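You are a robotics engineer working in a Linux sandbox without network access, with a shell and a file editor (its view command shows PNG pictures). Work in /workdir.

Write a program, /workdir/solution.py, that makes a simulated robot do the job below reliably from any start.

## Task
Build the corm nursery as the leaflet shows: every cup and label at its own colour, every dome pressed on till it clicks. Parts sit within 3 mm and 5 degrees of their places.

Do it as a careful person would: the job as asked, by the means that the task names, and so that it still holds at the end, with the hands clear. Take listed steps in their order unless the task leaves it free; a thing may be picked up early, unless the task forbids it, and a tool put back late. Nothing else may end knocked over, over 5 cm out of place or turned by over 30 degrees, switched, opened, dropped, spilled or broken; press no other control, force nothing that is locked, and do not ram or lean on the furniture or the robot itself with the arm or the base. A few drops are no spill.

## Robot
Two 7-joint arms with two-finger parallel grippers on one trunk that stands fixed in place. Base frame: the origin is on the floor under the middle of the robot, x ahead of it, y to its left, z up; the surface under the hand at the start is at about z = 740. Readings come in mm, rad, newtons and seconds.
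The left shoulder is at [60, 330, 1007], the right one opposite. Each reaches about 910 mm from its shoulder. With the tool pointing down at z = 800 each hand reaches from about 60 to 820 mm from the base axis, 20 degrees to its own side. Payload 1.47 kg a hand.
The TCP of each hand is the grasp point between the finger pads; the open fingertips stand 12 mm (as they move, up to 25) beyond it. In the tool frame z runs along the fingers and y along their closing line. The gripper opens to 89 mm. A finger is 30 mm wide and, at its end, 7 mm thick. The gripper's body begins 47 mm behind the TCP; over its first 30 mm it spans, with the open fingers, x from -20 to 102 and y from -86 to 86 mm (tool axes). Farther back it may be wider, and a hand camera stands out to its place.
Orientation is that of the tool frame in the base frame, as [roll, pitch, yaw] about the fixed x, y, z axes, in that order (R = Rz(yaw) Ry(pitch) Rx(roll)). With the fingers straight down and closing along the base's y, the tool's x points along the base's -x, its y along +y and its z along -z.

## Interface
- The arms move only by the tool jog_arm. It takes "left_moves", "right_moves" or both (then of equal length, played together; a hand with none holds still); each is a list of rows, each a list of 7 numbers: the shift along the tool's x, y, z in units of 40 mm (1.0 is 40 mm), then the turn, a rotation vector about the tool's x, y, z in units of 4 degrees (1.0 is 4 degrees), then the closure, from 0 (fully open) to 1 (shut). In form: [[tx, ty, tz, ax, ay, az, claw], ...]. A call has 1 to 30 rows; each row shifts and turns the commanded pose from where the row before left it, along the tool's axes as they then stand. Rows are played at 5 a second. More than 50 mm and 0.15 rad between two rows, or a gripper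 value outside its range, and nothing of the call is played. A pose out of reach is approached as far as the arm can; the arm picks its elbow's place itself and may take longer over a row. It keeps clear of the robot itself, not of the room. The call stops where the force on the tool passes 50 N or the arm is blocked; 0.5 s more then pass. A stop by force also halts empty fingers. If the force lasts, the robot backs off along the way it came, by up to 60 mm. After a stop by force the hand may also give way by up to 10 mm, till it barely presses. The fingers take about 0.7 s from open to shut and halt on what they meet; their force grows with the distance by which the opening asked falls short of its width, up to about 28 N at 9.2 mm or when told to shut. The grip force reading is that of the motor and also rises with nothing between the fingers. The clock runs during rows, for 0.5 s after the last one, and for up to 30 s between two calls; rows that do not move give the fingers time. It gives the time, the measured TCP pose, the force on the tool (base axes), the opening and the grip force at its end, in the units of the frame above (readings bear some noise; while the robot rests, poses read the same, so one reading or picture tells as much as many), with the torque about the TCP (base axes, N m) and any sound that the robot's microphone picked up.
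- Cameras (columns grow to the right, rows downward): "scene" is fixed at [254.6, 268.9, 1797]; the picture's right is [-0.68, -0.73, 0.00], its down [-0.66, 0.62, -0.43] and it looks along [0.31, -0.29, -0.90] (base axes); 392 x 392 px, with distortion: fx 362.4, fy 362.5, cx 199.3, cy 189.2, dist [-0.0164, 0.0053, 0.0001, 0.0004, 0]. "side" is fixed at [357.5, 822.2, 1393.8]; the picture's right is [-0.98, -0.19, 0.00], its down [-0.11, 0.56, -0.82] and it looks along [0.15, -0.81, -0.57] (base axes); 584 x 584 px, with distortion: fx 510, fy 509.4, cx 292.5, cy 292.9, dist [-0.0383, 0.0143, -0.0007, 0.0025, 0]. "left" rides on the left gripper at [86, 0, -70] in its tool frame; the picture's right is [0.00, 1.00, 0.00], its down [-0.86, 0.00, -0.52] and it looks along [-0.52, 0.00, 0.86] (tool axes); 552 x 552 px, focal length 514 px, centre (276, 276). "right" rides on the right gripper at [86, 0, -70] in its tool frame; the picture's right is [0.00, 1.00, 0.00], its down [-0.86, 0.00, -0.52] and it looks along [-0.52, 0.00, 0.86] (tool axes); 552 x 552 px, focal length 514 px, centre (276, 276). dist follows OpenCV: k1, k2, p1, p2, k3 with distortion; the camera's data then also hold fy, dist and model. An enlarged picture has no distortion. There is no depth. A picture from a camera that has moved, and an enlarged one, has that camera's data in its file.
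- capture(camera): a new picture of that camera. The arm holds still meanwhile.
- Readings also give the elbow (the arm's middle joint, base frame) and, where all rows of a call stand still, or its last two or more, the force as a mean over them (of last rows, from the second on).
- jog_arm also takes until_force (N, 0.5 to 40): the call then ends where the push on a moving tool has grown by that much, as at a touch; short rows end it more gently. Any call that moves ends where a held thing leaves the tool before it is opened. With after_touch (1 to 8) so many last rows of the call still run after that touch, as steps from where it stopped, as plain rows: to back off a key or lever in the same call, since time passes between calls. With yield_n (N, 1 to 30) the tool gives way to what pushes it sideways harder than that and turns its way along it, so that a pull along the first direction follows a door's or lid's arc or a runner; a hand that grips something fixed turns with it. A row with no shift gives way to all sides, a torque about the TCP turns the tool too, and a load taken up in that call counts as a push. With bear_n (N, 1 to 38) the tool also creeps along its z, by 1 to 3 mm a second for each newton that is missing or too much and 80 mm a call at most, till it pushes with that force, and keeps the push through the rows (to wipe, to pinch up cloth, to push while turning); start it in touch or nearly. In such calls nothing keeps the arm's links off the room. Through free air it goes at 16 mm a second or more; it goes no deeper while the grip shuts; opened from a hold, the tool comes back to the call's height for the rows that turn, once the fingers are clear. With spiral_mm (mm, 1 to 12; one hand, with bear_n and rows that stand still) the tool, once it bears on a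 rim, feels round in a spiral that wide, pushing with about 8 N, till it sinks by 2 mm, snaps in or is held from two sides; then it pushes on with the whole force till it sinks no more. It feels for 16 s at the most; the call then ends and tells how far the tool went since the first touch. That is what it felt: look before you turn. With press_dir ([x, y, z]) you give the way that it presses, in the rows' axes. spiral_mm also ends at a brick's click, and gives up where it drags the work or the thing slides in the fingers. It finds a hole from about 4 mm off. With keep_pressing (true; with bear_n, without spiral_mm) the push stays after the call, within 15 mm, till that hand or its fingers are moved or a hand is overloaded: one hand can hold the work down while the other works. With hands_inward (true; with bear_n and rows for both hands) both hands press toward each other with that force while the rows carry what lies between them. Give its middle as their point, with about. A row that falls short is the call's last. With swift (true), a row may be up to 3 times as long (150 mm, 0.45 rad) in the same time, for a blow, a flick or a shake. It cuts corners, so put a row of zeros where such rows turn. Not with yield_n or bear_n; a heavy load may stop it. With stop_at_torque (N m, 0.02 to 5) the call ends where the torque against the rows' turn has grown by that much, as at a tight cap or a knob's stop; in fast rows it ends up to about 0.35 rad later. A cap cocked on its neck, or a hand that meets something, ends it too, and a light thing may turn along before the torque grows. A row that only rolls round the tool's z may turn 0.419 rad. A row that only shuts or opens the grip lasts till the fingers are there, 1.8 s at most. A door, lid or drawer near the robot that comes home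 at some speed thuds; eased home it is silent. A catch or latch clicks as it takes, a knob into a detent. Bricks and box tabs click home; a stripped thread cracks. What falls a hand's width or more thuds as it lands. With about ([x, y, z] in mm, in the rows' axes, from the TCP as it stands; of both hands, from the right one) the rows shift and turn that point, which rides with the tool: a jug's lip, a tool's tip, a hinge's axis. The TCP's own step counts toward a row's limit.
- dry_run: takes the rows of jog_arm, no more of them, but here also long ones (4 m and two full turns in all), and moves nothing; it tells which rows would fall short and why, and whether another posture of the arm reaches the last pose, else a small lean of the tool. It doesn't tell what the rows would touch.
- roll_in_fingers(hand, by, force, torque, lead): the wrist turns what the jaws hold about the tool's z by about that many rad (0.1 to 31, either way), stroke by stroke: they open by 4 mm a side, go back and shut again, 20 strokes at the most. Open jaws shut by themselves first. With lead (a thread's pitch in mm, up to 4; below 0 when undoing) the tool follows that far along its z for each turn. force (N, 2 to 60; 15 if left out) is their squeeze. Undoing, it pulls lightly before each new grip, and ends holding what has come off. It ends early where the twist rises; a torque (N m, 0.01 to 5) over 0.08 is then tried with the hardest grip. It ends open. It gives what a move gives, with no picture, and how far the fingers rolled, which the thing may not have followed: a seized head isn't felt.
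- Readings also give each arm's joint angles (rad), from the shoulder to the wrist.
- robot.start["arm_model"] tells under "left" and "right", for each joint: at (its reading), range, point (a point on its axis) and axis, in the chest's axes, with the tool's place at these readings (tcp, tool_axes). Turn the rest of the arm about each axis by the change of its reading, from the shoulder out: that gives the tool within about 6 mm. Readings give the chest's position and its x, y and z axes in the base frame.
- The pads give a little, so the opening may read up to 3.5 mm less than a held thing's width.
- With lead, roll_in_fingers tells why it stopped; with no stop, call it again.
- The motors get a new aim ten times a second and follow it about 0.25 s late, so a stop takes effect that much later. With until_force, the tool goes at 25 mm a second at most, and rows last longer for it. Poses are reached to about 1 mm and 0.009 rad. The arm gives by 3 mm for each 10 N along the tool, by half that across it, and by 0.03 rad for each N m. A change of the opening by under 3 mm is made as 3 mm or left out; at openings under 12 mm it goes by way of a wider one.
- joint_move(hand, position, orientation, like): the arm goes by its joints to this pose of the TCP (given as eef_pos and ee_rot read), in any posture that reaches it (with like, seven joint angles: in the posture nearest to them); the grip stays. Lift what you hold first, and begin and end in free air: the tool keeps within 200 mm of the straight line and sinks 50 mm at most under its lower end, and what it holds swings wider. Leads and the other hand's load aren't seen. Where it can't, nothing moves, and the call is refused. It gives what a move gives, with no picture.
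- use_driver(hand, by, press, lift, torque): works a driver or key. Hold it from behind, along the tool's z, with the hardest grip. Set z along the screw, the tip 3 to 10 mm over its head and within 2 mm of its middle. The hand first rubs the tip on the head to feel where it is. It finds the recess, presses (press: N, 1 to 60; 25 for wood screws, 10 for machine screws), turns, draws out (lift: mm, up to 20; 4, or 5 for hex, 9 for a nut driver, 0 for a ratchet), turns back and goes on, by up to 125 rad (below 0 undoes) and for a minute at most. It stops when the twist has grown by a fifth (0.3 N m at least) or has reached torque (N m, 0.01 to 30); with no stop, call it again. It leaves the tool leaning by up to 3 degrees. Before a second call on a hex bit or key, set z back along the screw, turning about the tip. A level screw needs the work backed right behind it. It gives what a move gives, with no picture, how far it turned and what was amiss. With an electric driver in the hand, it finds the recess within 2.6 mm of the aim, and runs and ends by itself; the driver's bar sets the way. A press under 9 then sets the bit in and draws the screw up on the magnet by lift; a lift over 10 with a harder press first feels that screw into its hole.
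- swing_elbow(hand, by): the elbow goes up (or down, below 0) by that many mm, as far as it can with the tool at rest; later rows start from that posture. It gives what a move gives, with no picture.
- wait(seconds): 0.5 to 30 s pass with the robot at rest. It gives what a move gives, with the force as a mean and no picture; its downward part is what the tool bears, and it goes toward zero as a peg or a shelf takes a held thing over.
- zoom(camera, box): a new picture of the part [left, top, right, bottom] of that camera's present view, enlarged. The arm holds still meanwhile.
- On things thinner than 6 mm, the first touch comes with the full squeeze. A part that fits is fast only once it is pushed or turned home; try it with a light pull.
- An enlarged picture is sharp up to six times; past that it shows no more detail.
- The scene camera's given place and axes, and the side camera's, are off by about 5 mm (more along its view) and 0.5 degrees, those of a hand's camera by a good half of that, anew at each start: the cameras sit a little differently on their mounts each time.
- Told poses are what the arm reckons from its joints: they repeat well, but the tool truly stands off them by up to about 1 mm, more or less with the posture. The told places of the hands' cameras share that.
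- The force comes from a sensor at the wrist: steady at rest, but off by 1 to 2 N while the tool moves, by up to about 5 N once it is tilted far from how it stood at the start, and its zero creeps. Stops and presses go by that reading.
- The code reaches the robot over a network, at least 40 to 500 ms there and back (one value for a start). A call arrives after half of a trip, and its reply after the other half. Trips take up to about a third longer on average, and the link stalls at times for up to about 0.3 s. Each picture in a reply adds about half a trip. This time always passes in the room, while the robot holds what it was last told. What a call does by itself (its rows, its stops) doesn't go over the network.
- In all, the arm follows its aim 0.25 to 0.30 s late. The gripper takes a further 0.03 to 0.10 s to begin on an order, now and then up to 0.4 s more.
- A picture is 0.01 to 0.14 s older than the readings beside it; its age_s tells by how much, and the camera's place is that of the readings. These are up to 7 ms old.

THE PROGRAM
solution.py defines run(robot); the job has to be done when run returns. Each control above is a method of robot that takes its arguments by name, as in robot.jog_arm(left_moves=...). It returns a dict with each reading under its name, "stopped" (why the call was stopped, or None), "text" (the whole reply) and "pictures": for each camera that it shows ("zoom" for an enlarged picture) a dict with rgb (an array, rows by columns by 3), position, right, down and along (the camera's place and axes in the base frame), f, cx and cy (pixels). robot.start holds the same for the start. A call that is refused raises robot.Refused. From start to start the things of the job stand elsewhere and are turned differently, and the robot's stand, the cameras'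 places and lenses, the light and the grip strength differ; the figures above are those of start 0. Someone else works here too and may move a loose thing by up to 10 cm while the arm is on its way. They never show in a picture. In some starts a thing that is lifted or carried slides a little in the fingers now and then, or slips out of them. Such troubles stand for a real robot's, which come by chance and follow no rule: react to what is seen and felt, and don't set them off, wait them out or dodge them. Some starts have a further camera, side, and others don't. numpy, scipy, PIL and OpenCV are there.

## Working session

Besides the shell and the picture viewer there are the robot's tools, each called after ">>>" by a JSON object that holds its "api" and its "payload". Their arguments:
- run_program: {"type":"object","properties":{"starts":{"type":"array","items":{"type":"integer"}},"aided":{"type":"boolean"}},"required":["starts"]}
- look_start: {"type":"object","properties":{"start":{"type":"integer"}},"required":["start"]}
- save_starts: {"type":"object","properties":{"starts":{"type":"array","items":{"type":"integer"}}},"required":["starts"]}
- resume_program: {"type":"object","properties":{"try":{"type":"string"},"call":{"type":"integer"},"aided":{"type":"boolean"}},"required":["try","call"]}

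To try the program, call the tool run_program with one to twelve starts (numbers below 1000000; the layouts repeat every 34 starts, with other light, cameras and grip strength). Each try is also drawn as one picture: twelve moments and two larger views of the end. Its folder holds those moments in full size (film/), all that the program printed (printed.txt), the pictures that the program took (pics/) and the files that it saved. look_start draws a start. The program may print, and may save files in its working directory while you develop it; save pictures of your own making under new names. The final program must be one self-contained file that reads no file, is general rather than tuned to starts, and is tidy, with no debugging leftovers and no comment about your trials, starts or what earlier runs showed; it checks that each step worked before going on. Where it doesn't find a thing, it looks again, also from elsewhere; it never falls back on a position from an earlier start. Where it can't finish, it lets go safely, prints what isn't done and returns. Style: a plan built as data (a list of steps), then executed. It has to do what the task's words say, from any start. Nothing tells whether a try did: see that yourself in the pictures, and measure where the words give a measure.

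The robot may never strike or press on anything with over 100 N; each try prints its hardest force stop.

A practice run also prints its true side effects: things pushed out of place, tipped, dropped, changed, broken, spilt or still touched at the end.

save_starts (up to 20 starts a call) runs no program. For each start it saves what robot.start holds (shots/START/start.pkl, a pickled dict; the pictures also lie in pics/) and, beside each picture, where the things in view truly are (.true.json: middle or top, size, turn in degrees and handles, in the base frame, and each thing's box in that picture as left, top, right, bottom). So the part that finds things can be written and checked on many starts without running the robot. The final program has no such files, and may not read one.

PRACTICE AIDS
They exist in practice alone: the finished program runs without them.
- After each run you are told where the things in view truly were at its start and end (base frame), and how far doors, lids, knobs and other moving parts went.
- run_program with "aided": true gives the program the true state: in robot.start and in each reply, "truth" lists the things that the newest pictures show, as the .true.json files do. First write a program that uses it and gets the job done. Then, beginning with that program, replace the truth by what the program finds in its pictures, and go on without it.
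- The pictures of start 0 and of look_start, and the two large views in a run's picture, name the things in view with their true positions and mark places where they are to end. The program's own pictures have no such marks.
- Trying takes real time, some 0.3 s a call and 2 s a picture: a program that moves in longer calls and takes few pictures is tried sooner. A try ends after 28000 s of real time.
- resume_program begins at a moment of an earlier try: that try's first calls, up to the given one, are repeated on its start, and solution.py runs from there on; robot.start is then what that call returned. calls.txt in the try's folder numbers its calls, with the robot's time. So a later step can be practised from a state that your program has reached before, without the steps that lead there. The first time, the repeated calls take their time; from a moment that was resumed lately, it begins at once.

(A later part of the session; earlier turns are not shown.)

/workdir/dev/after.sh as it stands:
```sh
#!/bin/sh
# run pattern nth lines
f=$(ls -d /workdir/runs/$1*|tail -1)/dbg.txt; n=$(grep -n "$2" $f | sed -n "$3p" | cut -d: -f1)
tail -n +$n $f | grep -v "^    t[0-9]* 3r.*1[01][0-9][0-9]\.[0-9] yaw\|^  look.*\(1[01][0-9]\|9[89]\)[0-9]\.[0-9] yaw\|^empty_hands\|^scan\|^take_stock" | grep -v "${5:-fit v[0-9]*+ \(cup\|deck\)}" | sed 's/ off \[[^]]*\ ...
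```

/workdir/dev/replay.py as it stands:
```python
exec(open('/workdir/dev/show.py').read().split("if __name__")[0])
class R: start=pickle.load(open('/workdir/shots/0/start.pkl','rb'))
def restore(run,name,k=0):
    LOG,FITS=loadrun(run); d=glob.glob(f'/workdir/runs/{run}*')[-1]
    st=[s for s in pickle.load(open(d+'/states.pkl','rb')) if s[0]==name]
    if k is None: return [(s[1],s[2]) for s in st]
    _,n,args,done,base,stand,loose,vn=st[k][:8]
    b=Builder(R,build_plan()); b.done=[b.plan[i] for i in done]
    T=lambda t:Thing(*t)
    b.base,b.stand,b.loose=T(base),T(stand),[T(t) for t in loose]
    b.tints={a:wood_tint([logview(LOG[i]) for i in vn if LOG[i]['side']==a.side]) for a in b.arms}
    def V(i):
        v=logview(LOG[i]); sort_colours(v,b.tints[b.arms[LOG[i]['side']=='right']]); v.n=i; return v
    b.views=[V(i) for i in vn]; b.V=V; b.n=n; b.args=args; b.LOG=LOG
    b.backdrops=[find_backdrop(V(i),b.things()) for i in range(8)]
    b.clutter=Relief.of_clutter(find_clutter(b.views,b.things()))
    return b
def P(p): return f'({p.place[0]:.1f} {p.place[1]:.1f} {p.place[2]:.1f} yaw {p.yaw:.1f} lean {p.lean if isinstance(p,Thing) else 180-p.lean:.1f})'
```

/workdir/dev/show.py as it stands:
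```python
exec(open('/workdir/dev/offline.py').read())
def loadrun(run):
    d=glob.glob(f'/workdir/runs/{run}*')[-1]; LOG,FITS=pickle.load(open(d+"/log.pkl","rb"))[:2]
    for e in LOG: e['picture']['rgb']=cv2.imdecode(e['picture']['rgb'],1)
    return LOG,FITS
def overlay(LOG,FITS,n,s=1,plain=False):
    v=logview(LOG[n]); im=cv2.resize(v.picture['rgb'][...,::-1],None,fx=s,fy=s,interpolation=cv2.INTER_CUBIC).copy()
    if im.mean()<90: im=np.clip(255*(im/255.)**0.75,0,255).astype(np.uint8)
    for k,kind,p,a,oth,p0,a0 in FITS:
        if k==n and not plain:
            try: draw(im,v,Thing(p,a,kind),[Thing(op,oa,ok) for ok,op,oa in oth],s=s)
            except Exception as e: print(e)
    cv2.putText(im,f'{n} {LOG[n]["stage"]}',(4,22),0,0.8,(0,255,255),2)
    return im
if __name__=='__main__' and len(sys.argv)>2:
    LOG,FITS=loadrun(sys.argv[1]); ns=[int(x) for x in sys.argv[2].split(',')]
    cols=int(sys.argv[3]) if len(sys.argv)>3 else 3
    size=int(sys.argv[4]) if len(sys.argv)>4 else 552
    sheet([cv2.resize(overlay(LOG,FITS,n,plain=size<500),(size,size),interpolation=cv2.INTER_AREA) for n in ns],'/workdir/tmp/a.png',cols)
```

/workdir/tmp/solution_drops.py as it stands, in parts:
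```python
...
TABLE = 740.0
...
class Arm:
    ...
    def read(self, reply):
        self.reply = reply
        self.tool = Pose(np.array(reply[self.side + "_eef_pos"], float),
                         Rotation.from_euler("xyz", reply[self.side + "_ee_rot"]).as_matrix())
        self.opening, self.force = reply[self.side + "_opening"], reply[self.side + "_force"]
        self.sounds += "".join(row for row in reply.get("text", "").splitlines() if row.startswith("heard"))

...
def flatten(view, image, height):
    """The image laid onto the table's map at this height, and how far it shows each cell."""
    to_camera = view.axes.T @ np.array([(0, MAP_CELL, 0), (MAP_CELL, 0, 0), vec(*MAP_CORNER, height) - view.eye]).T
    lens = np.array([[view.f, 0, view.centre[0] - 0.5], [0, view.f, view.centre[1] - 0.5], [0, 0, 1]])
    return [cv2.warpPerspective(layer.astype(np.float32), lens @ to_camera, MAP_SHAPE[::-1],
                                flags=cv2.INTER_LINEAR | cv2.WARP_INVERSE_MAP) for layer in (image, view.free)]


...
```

```bash
cd /workdir && python3 dev/show.py 021_start54 129,131,133 3 552; grep -n "set_down" runs/021_start52/dbg.txt | head -3; n=$(grep -n "^set_down" runs/021_start52/dbg.txt | tail -9 | head -1 | cut -d: -f1); dev/after.sh 021_start52 "pick (570.0 412.3" 1 34 zzz| tail -24 | cut -c1-250; grep -A14 "^    t1433" runs/021_start52/dbg.txt | grep -o "q\[.*\|\[-\?[0-9]\.[0-9] .*\]$" | head
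```

```text
263:set_down 
693:set_down 
  look 151 left (571.7 445.2 853.2 yaw 7.8 lean 50.2)
    fit v151 label (599.4 449.6 784.5 yaw 97.9 lean 1.1) d [0.6 0.1 0.2] r [-0.2  0.9 -0. ] m 0.58
    fit v151 label (599.9 449.7 792.0 yaw 97.9 lean 3.3) d [ 0.8  0.  -0.3] r [-0.2  0.2 -0. ] m 0.55
    fit v151 stand (633.6 452.3 740.0 yaw 97.1 lean 0.0) d [-0.2 -0.2 -0. ] r [-0.   0.   0.3] m 0.95
    t1440 3r  (577.1 444.8 852.8 yaw 7.8 lean 49.3) F [0.5, 0.5, 0.6] op 44.0 
    t1441 2r unti5.0 (577.3 444.8 845.4 yaw 7.8 lean 49.3) F [0.1, 0.2, 0.9] op 44.0 
    t1442 3r  (577.3 444.8 845.3 yaw 7.8 lean 49.3) F [0.0, 0.3, 0.6] op 44.0 
    t1446 18r unti4.0 (577.3 445.4 815.8 yaw 7.8 lean 49.4) F [0.3, 0.0, 1.9] op 44.0 ['touch']
    t1449 10r bear6 (578.4 445.1 815.5 yaw 7.2 lean 49.3) F [-0.3, 0.6, 6.1] op 44.0 
    t1451 3r  (578.3 444.9 815.5 yaw 7.2 lean 49.3) F [0.4, 0.4, 1.1] op 54.0 
choose_way ['white label in its socket']
  left cost 0.8 (603.8 448.5 748.0 yaw 97.1 lean 0.0) pick (603.8 448.5 830.5 yaw 97.1 lean 0.0) direct
pick 
  look 152 left (604.2 448.0 875.9 yaw 97.0 lean 0.2)
    fit v152 label (603.0 450.2 748.0 yaw 99.1 lean 0.0) d [ 0.1  0.1 -0. ] r [-0.   0.   0.2] m 0.71
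    t1460 3r  (603.2 449.9 876.4 yaw 98.9 lean 0.1) F [0.1, -0.4, 1.0] op 20.4 
    t1462 10r unti5.0 (602.8 450.2 831.1 yaw 98.9 lean 0.0) F [0.0, 0.2, 0.3] op 20.4 
    t1464 3r  (602.9 450.2 831.1 yaw 98.9 lean 0.1) F [0.2, 0.4, 0.1] op 3.0 
put 
    t1465 25r  (601.6 449.8 923.1 yaw 98.9 lean 0.5) F [0.3, 0.1, -0.2] op 3.0 ['left hand out of reach, approached as far as the arm can: row 4 (row 4: joint 6 at its en
    t1466 16r  (602.1 448.8 922.8 yaw 98.9 lean 0.5) F [0.1, -0.2, -0.1] op 3.0 ['left hand out of reach, approached as far as the arm can: row 1 (row 1: joint 6 at its e
!! put: the left arm fell short
    t1467 4r  (602.0 447.9 933.4 yaw 98.9 lean 1.2) F [0.1, 0.0, 0.4] op 3.0 ['left hand out of reach, approached as far as the arm can: row 1 (row 1: joint 6 at its end 
    t1468 3r  (600.5 448.1 940.5 yaw 98.9 lean 1.3) F [0.1, 0.3, 0.0] op 3.0 ['left hand out of reach, approached as far as the arm can: row 1 (row 1: joint 6 at its end 
q[-1.0 0.4 0.8 2.6 0.2 -0.7 -0.5]
```

View /workdir/tmp/a.png

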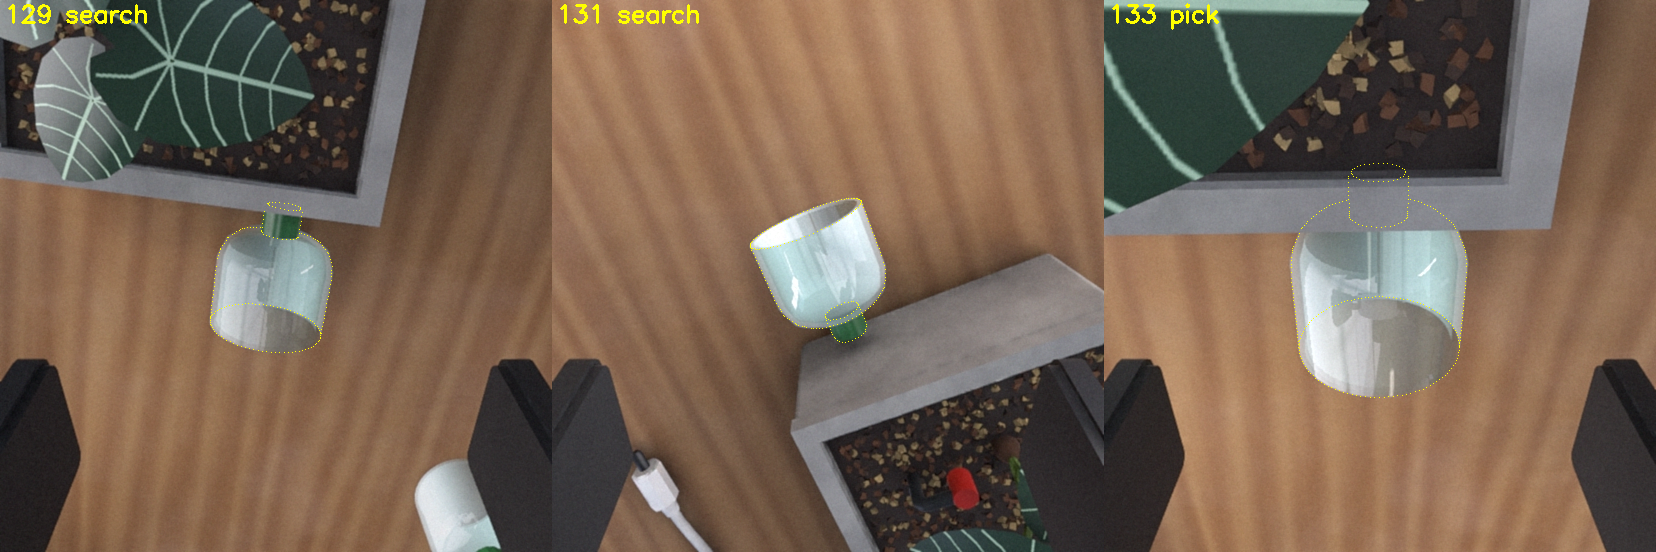

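```bash
cd /workdir && cat > dev/t24.py <<'EOF'
exec(open('/workdir/dev/replay.py').read())
ims=[]
for run in ('021_start54','021_start52'):
    b=restore(run,'choose_way',0)
    tot=0;cnt=0
    for v in b.views:
        f,s=flatten(v,v.picture['rgb'][...,::-1].astype(np.float32),TABLE); tot=tot+f*s[...,None]; cnt=cnt+s
    im=(tot/np.maximum(cnt,1)[...,None]).astype(np.uint8)
    h=cv2.applyColorMap(np.clip(b.clutter.maps[0]-TABLE,0,255).astype(np.uint8),cv2.COLORMAP_TURBO)
    ims+= [im[::-1,::-1].copy(),h[::-1,::-1].copy()]
cv2.imwrite('/workdir/tmp/a.png',np.vstack([np.hstack(ims[:2]),np.hstack(ims[2:])]))
EOF
python3 dev/t24.py; dev/after.sh 021_start53 "DROP dome" 4 36 "^  look"
```

```text
DROP dome at (418.4 26.8 866.6 yaw 7.1 lean 0.3)
    t2687 3r  (416.7 26.8 937.3 yaw 7.2 lean 8.1) F [0.6, -0.7, 0.2] op 0.0 
!! put: test drop
    t2688 3r  (416.7 26.8 937.3 yaw 7.2 lean 8.1) F [0.6, -0.7, 0.1] op 7.9 
base 452,111 0.84; stand 470,442 0.82; dome 454,5 0.86; labelw 440,456 0.63; labelp 495,432 0.59
inspect 
    fit v263+ deck (453.0 112.3 777.0 yaw 179.4 lean 2.4) d [-0.3  0.   0. ] r [ 0.  -0.   0.2] m 0.77
    fit v263+ deck (453.0 112.3 777.3 yaw 179.4 lean 4.1) d [-0.1  0.   0.3] r [ 0.1 -0.2 -0. ] m 0.80
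    DOES NOT HOLD
    fit v263+ cup (504.3 148.3 753.3 yaw 179.4 lean 4.1) d [-0.  -0.5  0.3] r [-0.1 -0.1  0. ] m 0.70
    DOES NOT HOLD
    fit v263+ cup (434.6 148.9 752.7 yaw 179.4 lean 4.1) d [ 0.1  0.4 -0.4] r [-0.3 -0.5 -0. ] m 0.66
    DOES NOT HOLD
    fit v263+ cup (364.4 149.9 752.5 yaw 179.4 lean 4.1) d [-0.1  0.6 -0.6] r [ 0.  -0.6 -0. ] m 0.73
    DOES NOT HOLD
    fit v263+ cup (503.4 75.9 752.6 yaw 179.4 lean 4.1) d [ 0.1  0.1 -0.4] r [-0.4 -0.4 -0. ] m 0.46
    DOES NOT HOLD
    fit v263+ cup (433.5 76.8 752.2 yaw 179.4 lean 4.1) d [ 0.2  0.2 -0.9] r [-0.3 -0.5 -0. ] m 0.44
    DOES NOT HOLD
    fit v263+ cup (363.4 77.1 752.3 yaw 179.4 lean 4.1) d [ 0.  -0.1 -0.8] r [-0.3 -0.4 -0. ] m 0.65
    DOES NOT HOLD
    fit v263+ dome (504.1 148.3 794.6 yaw 179.4 lean 4.1) d [ 0.  -0.2  0.6] r [ 0.1  0.1 -0. ] m 0.64
    DOES NOT HOLD
    fit v263+ dome (434.4 149.0 794.0 yaw 179.4 lean 4.1) d [ 0.3 -0.2  0.1] r [-0.1 -0.2 -0. ] m 0.58
    DOES NOT HOLD
    fit v263+ dome (363.8 149.9 793.8 yaw 179.4 lean 4.1) d [-0.3 -0.  -0.2] r [-0.1  0.   0. ] m 0.64
    DOES NOT HOLD
    fit v263+ dome (503.0 76.2 794.3 yaw 179.4 lean 4.1) d [ 0.4 -0.2  0.4] r [ 0. -0.  0.] m 0.76
    DOES NOT HOLD
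    fit v263+ dome (433.2 77.0 794.3 yaw 179.4 lean 4.1) d [-0.1 -0.1  0.3] r [ 0.4 -0.1  0. ] m 0.82
    DOES NOT HOLD
posture left [-1.9 0.7 2.5 2.6 -0.7 0.8 0.5] -> [0.6 -0.1 -0.0 2.1 -0.2 1.2 1.5] True None
    fit v267+ deck (452.9 112.3 777.1 yaw 179.4 lean 4.1) d [-0.1  0.   0.1] r [-0.1 -0.2 -0. ] m 0.81
    DOES NOT HOLD
    fit v271+ cup (504.3 148.1 753.3 yaw 179.4 lean 4.1) d [ 0.3 -0.3  0.2] r [-0.2 -0.1  0. ] m 0.70
    DOES NOT HOLD
```

View /workdir/tmp/a.png

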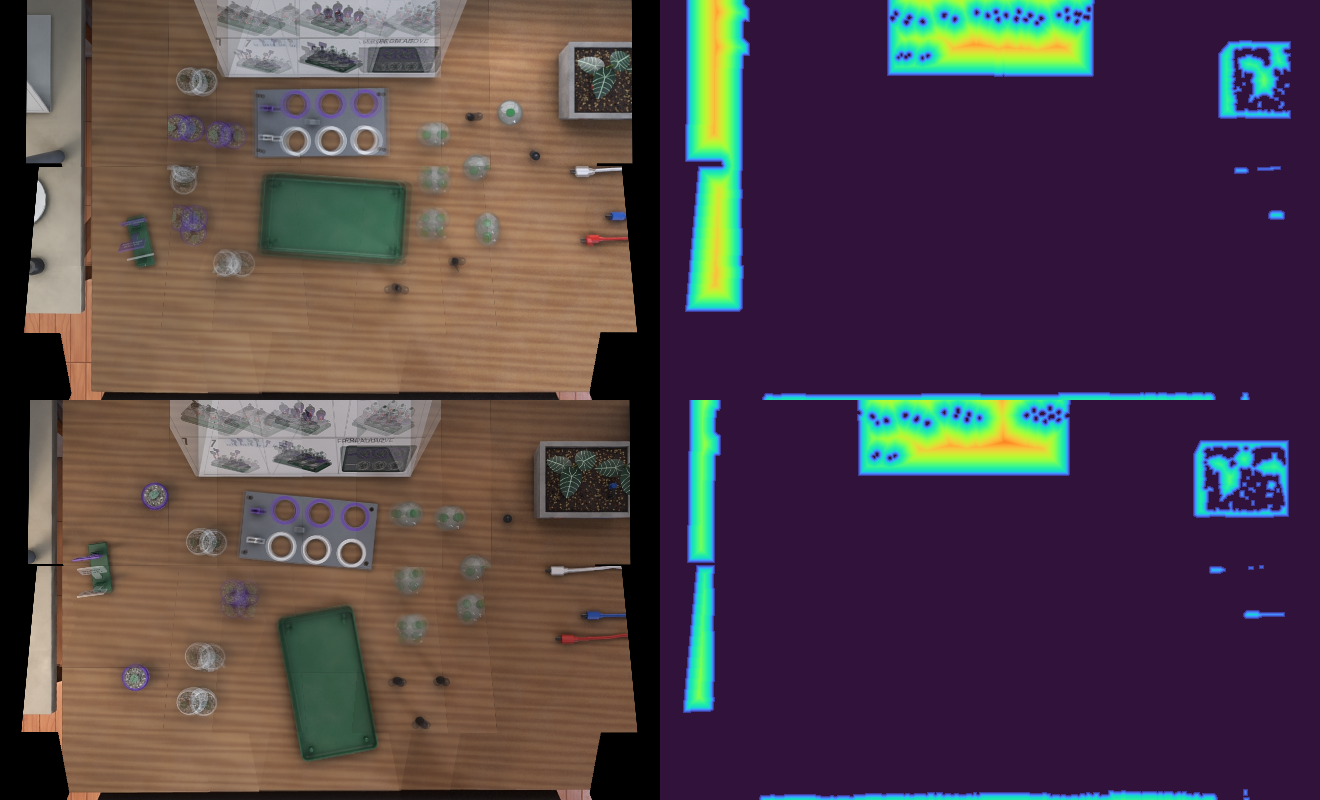

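```bash
cd /workdir && wc -l src/* && cat src/a_head.py src/b_arm.py
```

```text
   83 src/a_head.py
  202 src/b_arm.py
  193 src/c_shapes.py
  181 src/d_vision.py
  331 src/e_find.py
  133 src/f_room.py
  603 src/g_job.py
 1726 total
"""Builds the corm nursery: legs, deck, white cups, purple cups, domes, labels.

Lengths are in mm and angles in degrees. Places are in the robot's base frame.
"""
from collections import Counter
from dataclasses import dataclass, field, replace
from itertools import islice, product

import cv2
import numpy as np
from scipy.optimize import least_squares
from scipy.spatial.transform import Rotation

TABLE = 740.0
UP = np.array([0.0, 0.0, 1.0])


class Trouble(Exception):
    """A step didn't work; the text tells why."""


def vec(*values):
    return np.array(values, float)


def unit(v):
    return v / np.linalg.norm(v, axis=-1, keepdims=True)


def cross(a, b):
    return vec(a[1] * b[2] - a[2] * b[1], a[2] * b[0] - a[0] * b[2], a[0] * b[1] - a[1] * b[0])


def turn(axis, degrees):
    return Rotation.from_rotvec(np.radians(degrees) * np.asarray(axis, float)).as_matrix()


def heading(v):
    return np.degrees(np.arctan2(v[1], v[0]))


def wrap(degrees, period=360.0):
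    return (degrees + period / 2) % period - period / 2


def tool_axes(yaw, tilt):
    """Fingers down, the camera toward yaw, the tips swung toward the camera's side by tilt."""
    return turn(UP, yaw) @ turn((0, 1, 0), -tilt) @ np.diag([1.0, -1.0, -1.0])



@dataclass(eq=False)
class Pose:
    place: np.ndarray
    axes: np.ndarray = field(default_factory=lambda: np.eye(3))

    @property
    def yaw(self):
        return heading(self.axes[:, 0])

    @property
    def lean(self):
        return np.degrees(np.arccos(np.clip(self.axes[2, 2], -1, 1)))

    def point(self, local):
        return self.place + np.asarray(local, float) @ self.axes.T

    def local(self, points):
        return (points - self.place) @ self.axes

    def moved(self, shift):
        return replace(self, place=self.place + shift)

    def carry(self, other):
        """Other, given in this pose's frame, in the outer frame."""
        return replace(other, place=self.point(other.place), axes=self.axes @ other.axes)

    def relate(self, other):
        """Other, given in the outer frame, in this pose's frame."""
        return replace(other, place=self.local(other.place), axes=self.axes.T @ other.axes)

    def inverse(self):
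        return Pose(-self.place @ self.axes, self.axes.T)


# ---------------------------------------------------------------- the arms

FULL_OPENING = 89.0
CAMERA = Pose(vec(86, 0, -70), unit(np.array([[0, 1, 0], [-0.86, 0, -0.52], [-0.52, 0, 0.86]])).T)
ROW_SHIFT, ROW_TURN, MAX_ROWS, REST_ROWS = 32.0, 7.5, 28, 2
GIVE = 0.62  # mm that the aim runs ahead of the tool for each newton of push


def tip_depth(opening):
    """How far the fingertips stand beyond the TCP."""
    swing = 35.5 - (FULL_OPENING - opening) / 2
    return np.sqrt(55.0 ** 2 - swing ** 2) - 30.0


def aimed_at(point, distance, yaw, tilt):
    """The tool's pose from which its camera has the point in the middle of the picture."""
    axes = tool_axes(yaw, tilt)
    return Pose(point - axes @ CAMERA.point((0, 0, distance)), axes)


class Arm:
    """One arm: aim is its commanded pose, tool the measured one, held its load in the tool's frame."""

    def __init__(self, robot, side):
        self.robot, self.side, self.sign = robot, side, 1 if side == "left" else -1
        model = robot.start["arm_model"][side]
        joints = np.array(model["point"], float)
        hand = np.array(model["tcp"], float) - joints[5]
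        along = np.array(model["tool_axes"][2], float)
        self.shoulder = joints[0] + np.array(robot.start["chest position"], float)
        self.upper, self.fore = np.linalg.norm(joints[3] - joints[1]), np.linalg.norm(joints[5] - joints[3])
        self.crook = np.arccos(abs(unit(joints[5] - joints[3]) @ unit(vec(*model["axis"][4]))))
        self.wrist_back = abs(hand @ along)
        self.wrist_aside = np.linalg.norm(hand - (hand @ along) * along)
        self.rest = Pose(vec(520, self.sign * 620, 1110), tool_axes(self.sign * 20, 0))
        self.sounds = ""
        self.read(robot.start)
        self.aim, self.claw, self.mount_error = self.tool, 0.0, np.zeros(6)
        self.stuck, self.shortfalls, self.snags = False, 0, []
        self.held, self.hold, self.origin = None, None, None

    def read(self, reply):
        self.reply = reply
        self.tool = Pose(np.array(reply[self.side + "_eef_pos"], float),
                         Rotation.from_euler("xyz", reply[self.side + "_ee_rot"]).as_matrix())
        self.opening, self.force = reply[self.side + "_opening"], reply[self.side + "_force"]
        self.sounds += "".join(row for row in reply.get("text", "").splitlines() if row.startswith("heard"))

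    @property
    def load(self):
        """The held thing, where it is now."""
        return self.tool.carry(self.held)

    @property
    def held_tilt(self):
        """The tool's tilt at which its load is upright."""
        along = self.held.axes[:, 2]
        return wrap(np.degrees(np.arctan2(along[0], -along[2])) - 45) + 45

    @property
    def heard_snap(self):
        return "snap" in self.sounds or "click" in self.sounds

    @property
    def wound_up(self):
        """Whether the shoulder's or the wrist's joints have turned against each other."""
        joints = np.abs(self.reply[self.side + "_joint angles"])
        return self.stuck or max(joints[0], joints[2], joints[4]) > (2.6 if self.held else 2.1)

    def grips(self, width):
        return abs(self.opening - width) < min(3.5, width / 2)

    def bearing(self, place):
        return heading(place - self.shoulder)

    def twist(self, pose):
        """The camera's side, counted from the way the arm points; the wrist can't pass 180."""
        return wrap(pose.yaw - self.bearing(pose.place))

    def posture(self, pose):
        """With the elbow up: the wrist's place from the shoulder, and its roll, bend and twist in rad."""
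        along = pose.axes[:, 2]
        flange = pose.place - self.wrist_back * along - self.shoulder
        forearm = outward = unit(flange * (1, 1, 0))
        for _ in range(3):
            level = vec(-outward[1], outward[0], 0)
            hinge = unit(cross(forearm, along) + 1e-6 * level)
            hinge *= np.sign(hinge @ level)
            aside = cross(along, hinge)
            wrist = flange - self.wrist_aside * aside
            span, outward = np.linalg.norm(wrist), unit(wrist * (1, 1, 0))
            corner = np.arccos(np.clip((span ** 2 + self.fore ** 2 - self.upper ** 2) / (2 * span * self.fore), -1, 1))
            slope = np.arcsin(wrist[2] / span) - corner - self.crook
            forearm = np.cos(slope) * outward + np.sin(slope) * UP
        roll, twist = np.arccos(np.clip([hinge @ level, aside @ pose.axes[:, 0]], -1, 1))
        return wrist, roll, np.arctan2(forearm @ aside, forearm @ along), twist

    def strain(self, pose, spare=12.0):
        """How awkward the pose is for the arm; infinite where it is out of reach or the wrist may flip."""
        wrist, roll, bend, twist = self.posture(pose)
        span = np.linalg.norm(wrist)
        if not (215 if bend > 0.2 else 290) < span < self.upper + self.fore - spare or np.hypot(*wrist[:2]) < 120:
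            return np.inf
        if roll > (1.4 if bend > 0.2 else 0.4) or twist > 2.7 or abs(self.twist(pose)) > 155:
            return np.inf
        return (twist / 2.0) ** 4 + (roll / 1.15) ** 4 + (0.3 / max(bend, 0.17)) ** 2 + (240 / span) ** 8

    def reaches(self, pose, spare=12.0):
        return self.strain(pose, spare) < np.inf

    def within_reach(self, pose):
        """The pose, drawn toward the shoulder as far as need be."""
        inward = unit((self.shoulder - pose.place) * (1, 1, 0))
        for _ in range(60):
            if np.linalg.norm(self.posture(pose)[0]) <= self.upper + self.fore - 8.0:
                break
            pose = pose.moved(4.0 * inward)
        return pose

    def path(self, start, goal, step=ROW_SHIFT):
        """Poses a row apart up to goal; the wrist turns the way in which it is free."""
        spin = self.twist(goal) - self.twist(start) + wrap(self.bearing(goal.place) - self.bearing(start.place))
        swing = Rotation.from_matrix(start.axes.T @ turn(UP, -spin) @ goal.axes).as_rotvec()
        angle = abs(spin) + np.degrees(np.linalg.norm(swing))
        count = int(np.ceil(max(np.linalg.norm(goal.place - start.place) / step, angle / ROW_TURN, 1)))
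        poses = [Pose(start.place + share * (goal.place - start.place),
                      turn(UP, share * spin) @ start.axes @ Rotation.from_rotvec(share * swing).as_matrix())
                 for share in np.arange(1, count + 1) / count]
        return [self.within_reach(pose) for pose in poses]

    def jog(self, poses, **options):
        """Plays the poses as rows of one call; tells whether the call was stopped."""
        rows = []
        for before, pose in zip([self.aim, *poses], poses):
            step = before.relate(pose)
            swing = np.degrees(Rotation.from_matrix(step.axes).as_rotvec())
            rows.append([*(step.place / 40.0).tolist(), *(swing / 4.0).tolist(), self.claw])
        self.read(self.robot.jog_arm(**{self.side + "_moves": rows}, **options))
        stopped = bool(self.reply["stopped"])
        self.aim = replace(poses[-1], place=self.tool.place) if stopped else poses[-1]
        return stopped

    def play(self, poses):
        """Plays the poses, in as many calls as it takes, and comes to rest at the last."""
        poses = poses + poses[-1:] * REST_ROWS
        for part in np.array_split(np.arange(len(poses)), np.ceil(len(poses) / MAX_ROWS)):
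            if self.jog([poses[i] for i in part]):
                self.aim = self.tool
                raise Trouble(f"the {self.side} arm was stopped: {self.reply['stopped']}")

    def move(self, *goals):
        """Goes through free air by way of the goals, with a halt at each so that no corner is cut."""
        poses = [self.aim]
        for goal in goals:
            if np.linalg.norm(goal.place - poses[-1].place) > 0.01 or goal is goals[-1]:
                poses += poses[-1:] * REST_ROWS * (len(poses) > 1) + self.path(poses[-1], goal)
        self.play(poses[1:])
        if np.linalg.norm(self.tool.place - self.aim.place) > 2.0:
            self.aim = replace(self.aim, place=self.tool.place)
            self.play(self.path(self.aim, poses[-1]))
        shift = self.tool.place - self.aim.place
        swing = Rotation.from_matrix(self.aim.axes.T @ self.tool.axes).as_rotvec()
        if np.linalg.norm(shift) > 6.0 or np.degrees(np.linalg.norm(swing)) > 3.0:
            self.aim, self.stuck, self.shortfalls = self.tool, True, self.shortfalls + 1
            raise Trouble(f"the {self.side} arm fell short")
        self.aim = Pose(self.aim.place + 0.4 * shift, self.aim.axes @ Rotation.from_rotvec(0.4 * swing).as_matrix())

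    def take_posture(self, pose):
        """Goes by the joints to a pose in free air, with the elbow up; tells whether the robot found a way."""
        bearing, twist = self.sign * np.radians([self.bearing(pose.place), self.twist(pose)])
        try:
            self.read(self.robot.joint_move(
                hand=self.side, position=pose.place.tolist(), like=[-float(bearing), 0.3, 0, 1.5, 0, 1.2, float(twist)],
                orientation=Rotation.from_matrix(pose.axes).as_euler("xyz").tolist()))
        except self.robot.Refused:
            return False
        self.aim, self.stuck = self.tool, False
        if self.reply["stopped"]:
            raise Trouble(f"the {self.side} arm was stopped: {self.reply['stopped']}")
        return True

    def lower(self, distance, step, force):
        """Goes straight down, step by step; tells whether it met something on the way."""
        poses = self.path(self.aim, self.aim.moved(-UP * distance), step)
        return any(self.jog(poses[i:i + MAX_ROWS], until_force=force) for i in range(0, len(poses), MAX_ROWS))

    def press(self, force, rows, shift=np.zeros(3)):
        """Bears down with the force for so many rows, over which the hand goes sideways by the shift."""
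        poses = [self.aim.moved(shift * (n + 1) / rows) for n in range(rows)]
        if not self.jog(poses, bear_n=force, press_dir=(-UP @ self.aim.axes).tolist()):
            height = self.tool.place[2] - GIVE * max(self.force[2], 0)
            self.aim = replace(self.aim, place=vec(*self.aim.place[:2], height))

    def set_opening(self, opening):
        self.claw = float(np.clip(1 - opening / FULL_OPENING, 0, 1))
        self.jog([self.aim] * 3)

    def look(self):
        picture = self.robot.capture(camera=self.side)["pictures"][self.side]
        return View(picture, Fingers(self.tool.place, self.tool.axes, opening=self.opening), self.mount_error)
```

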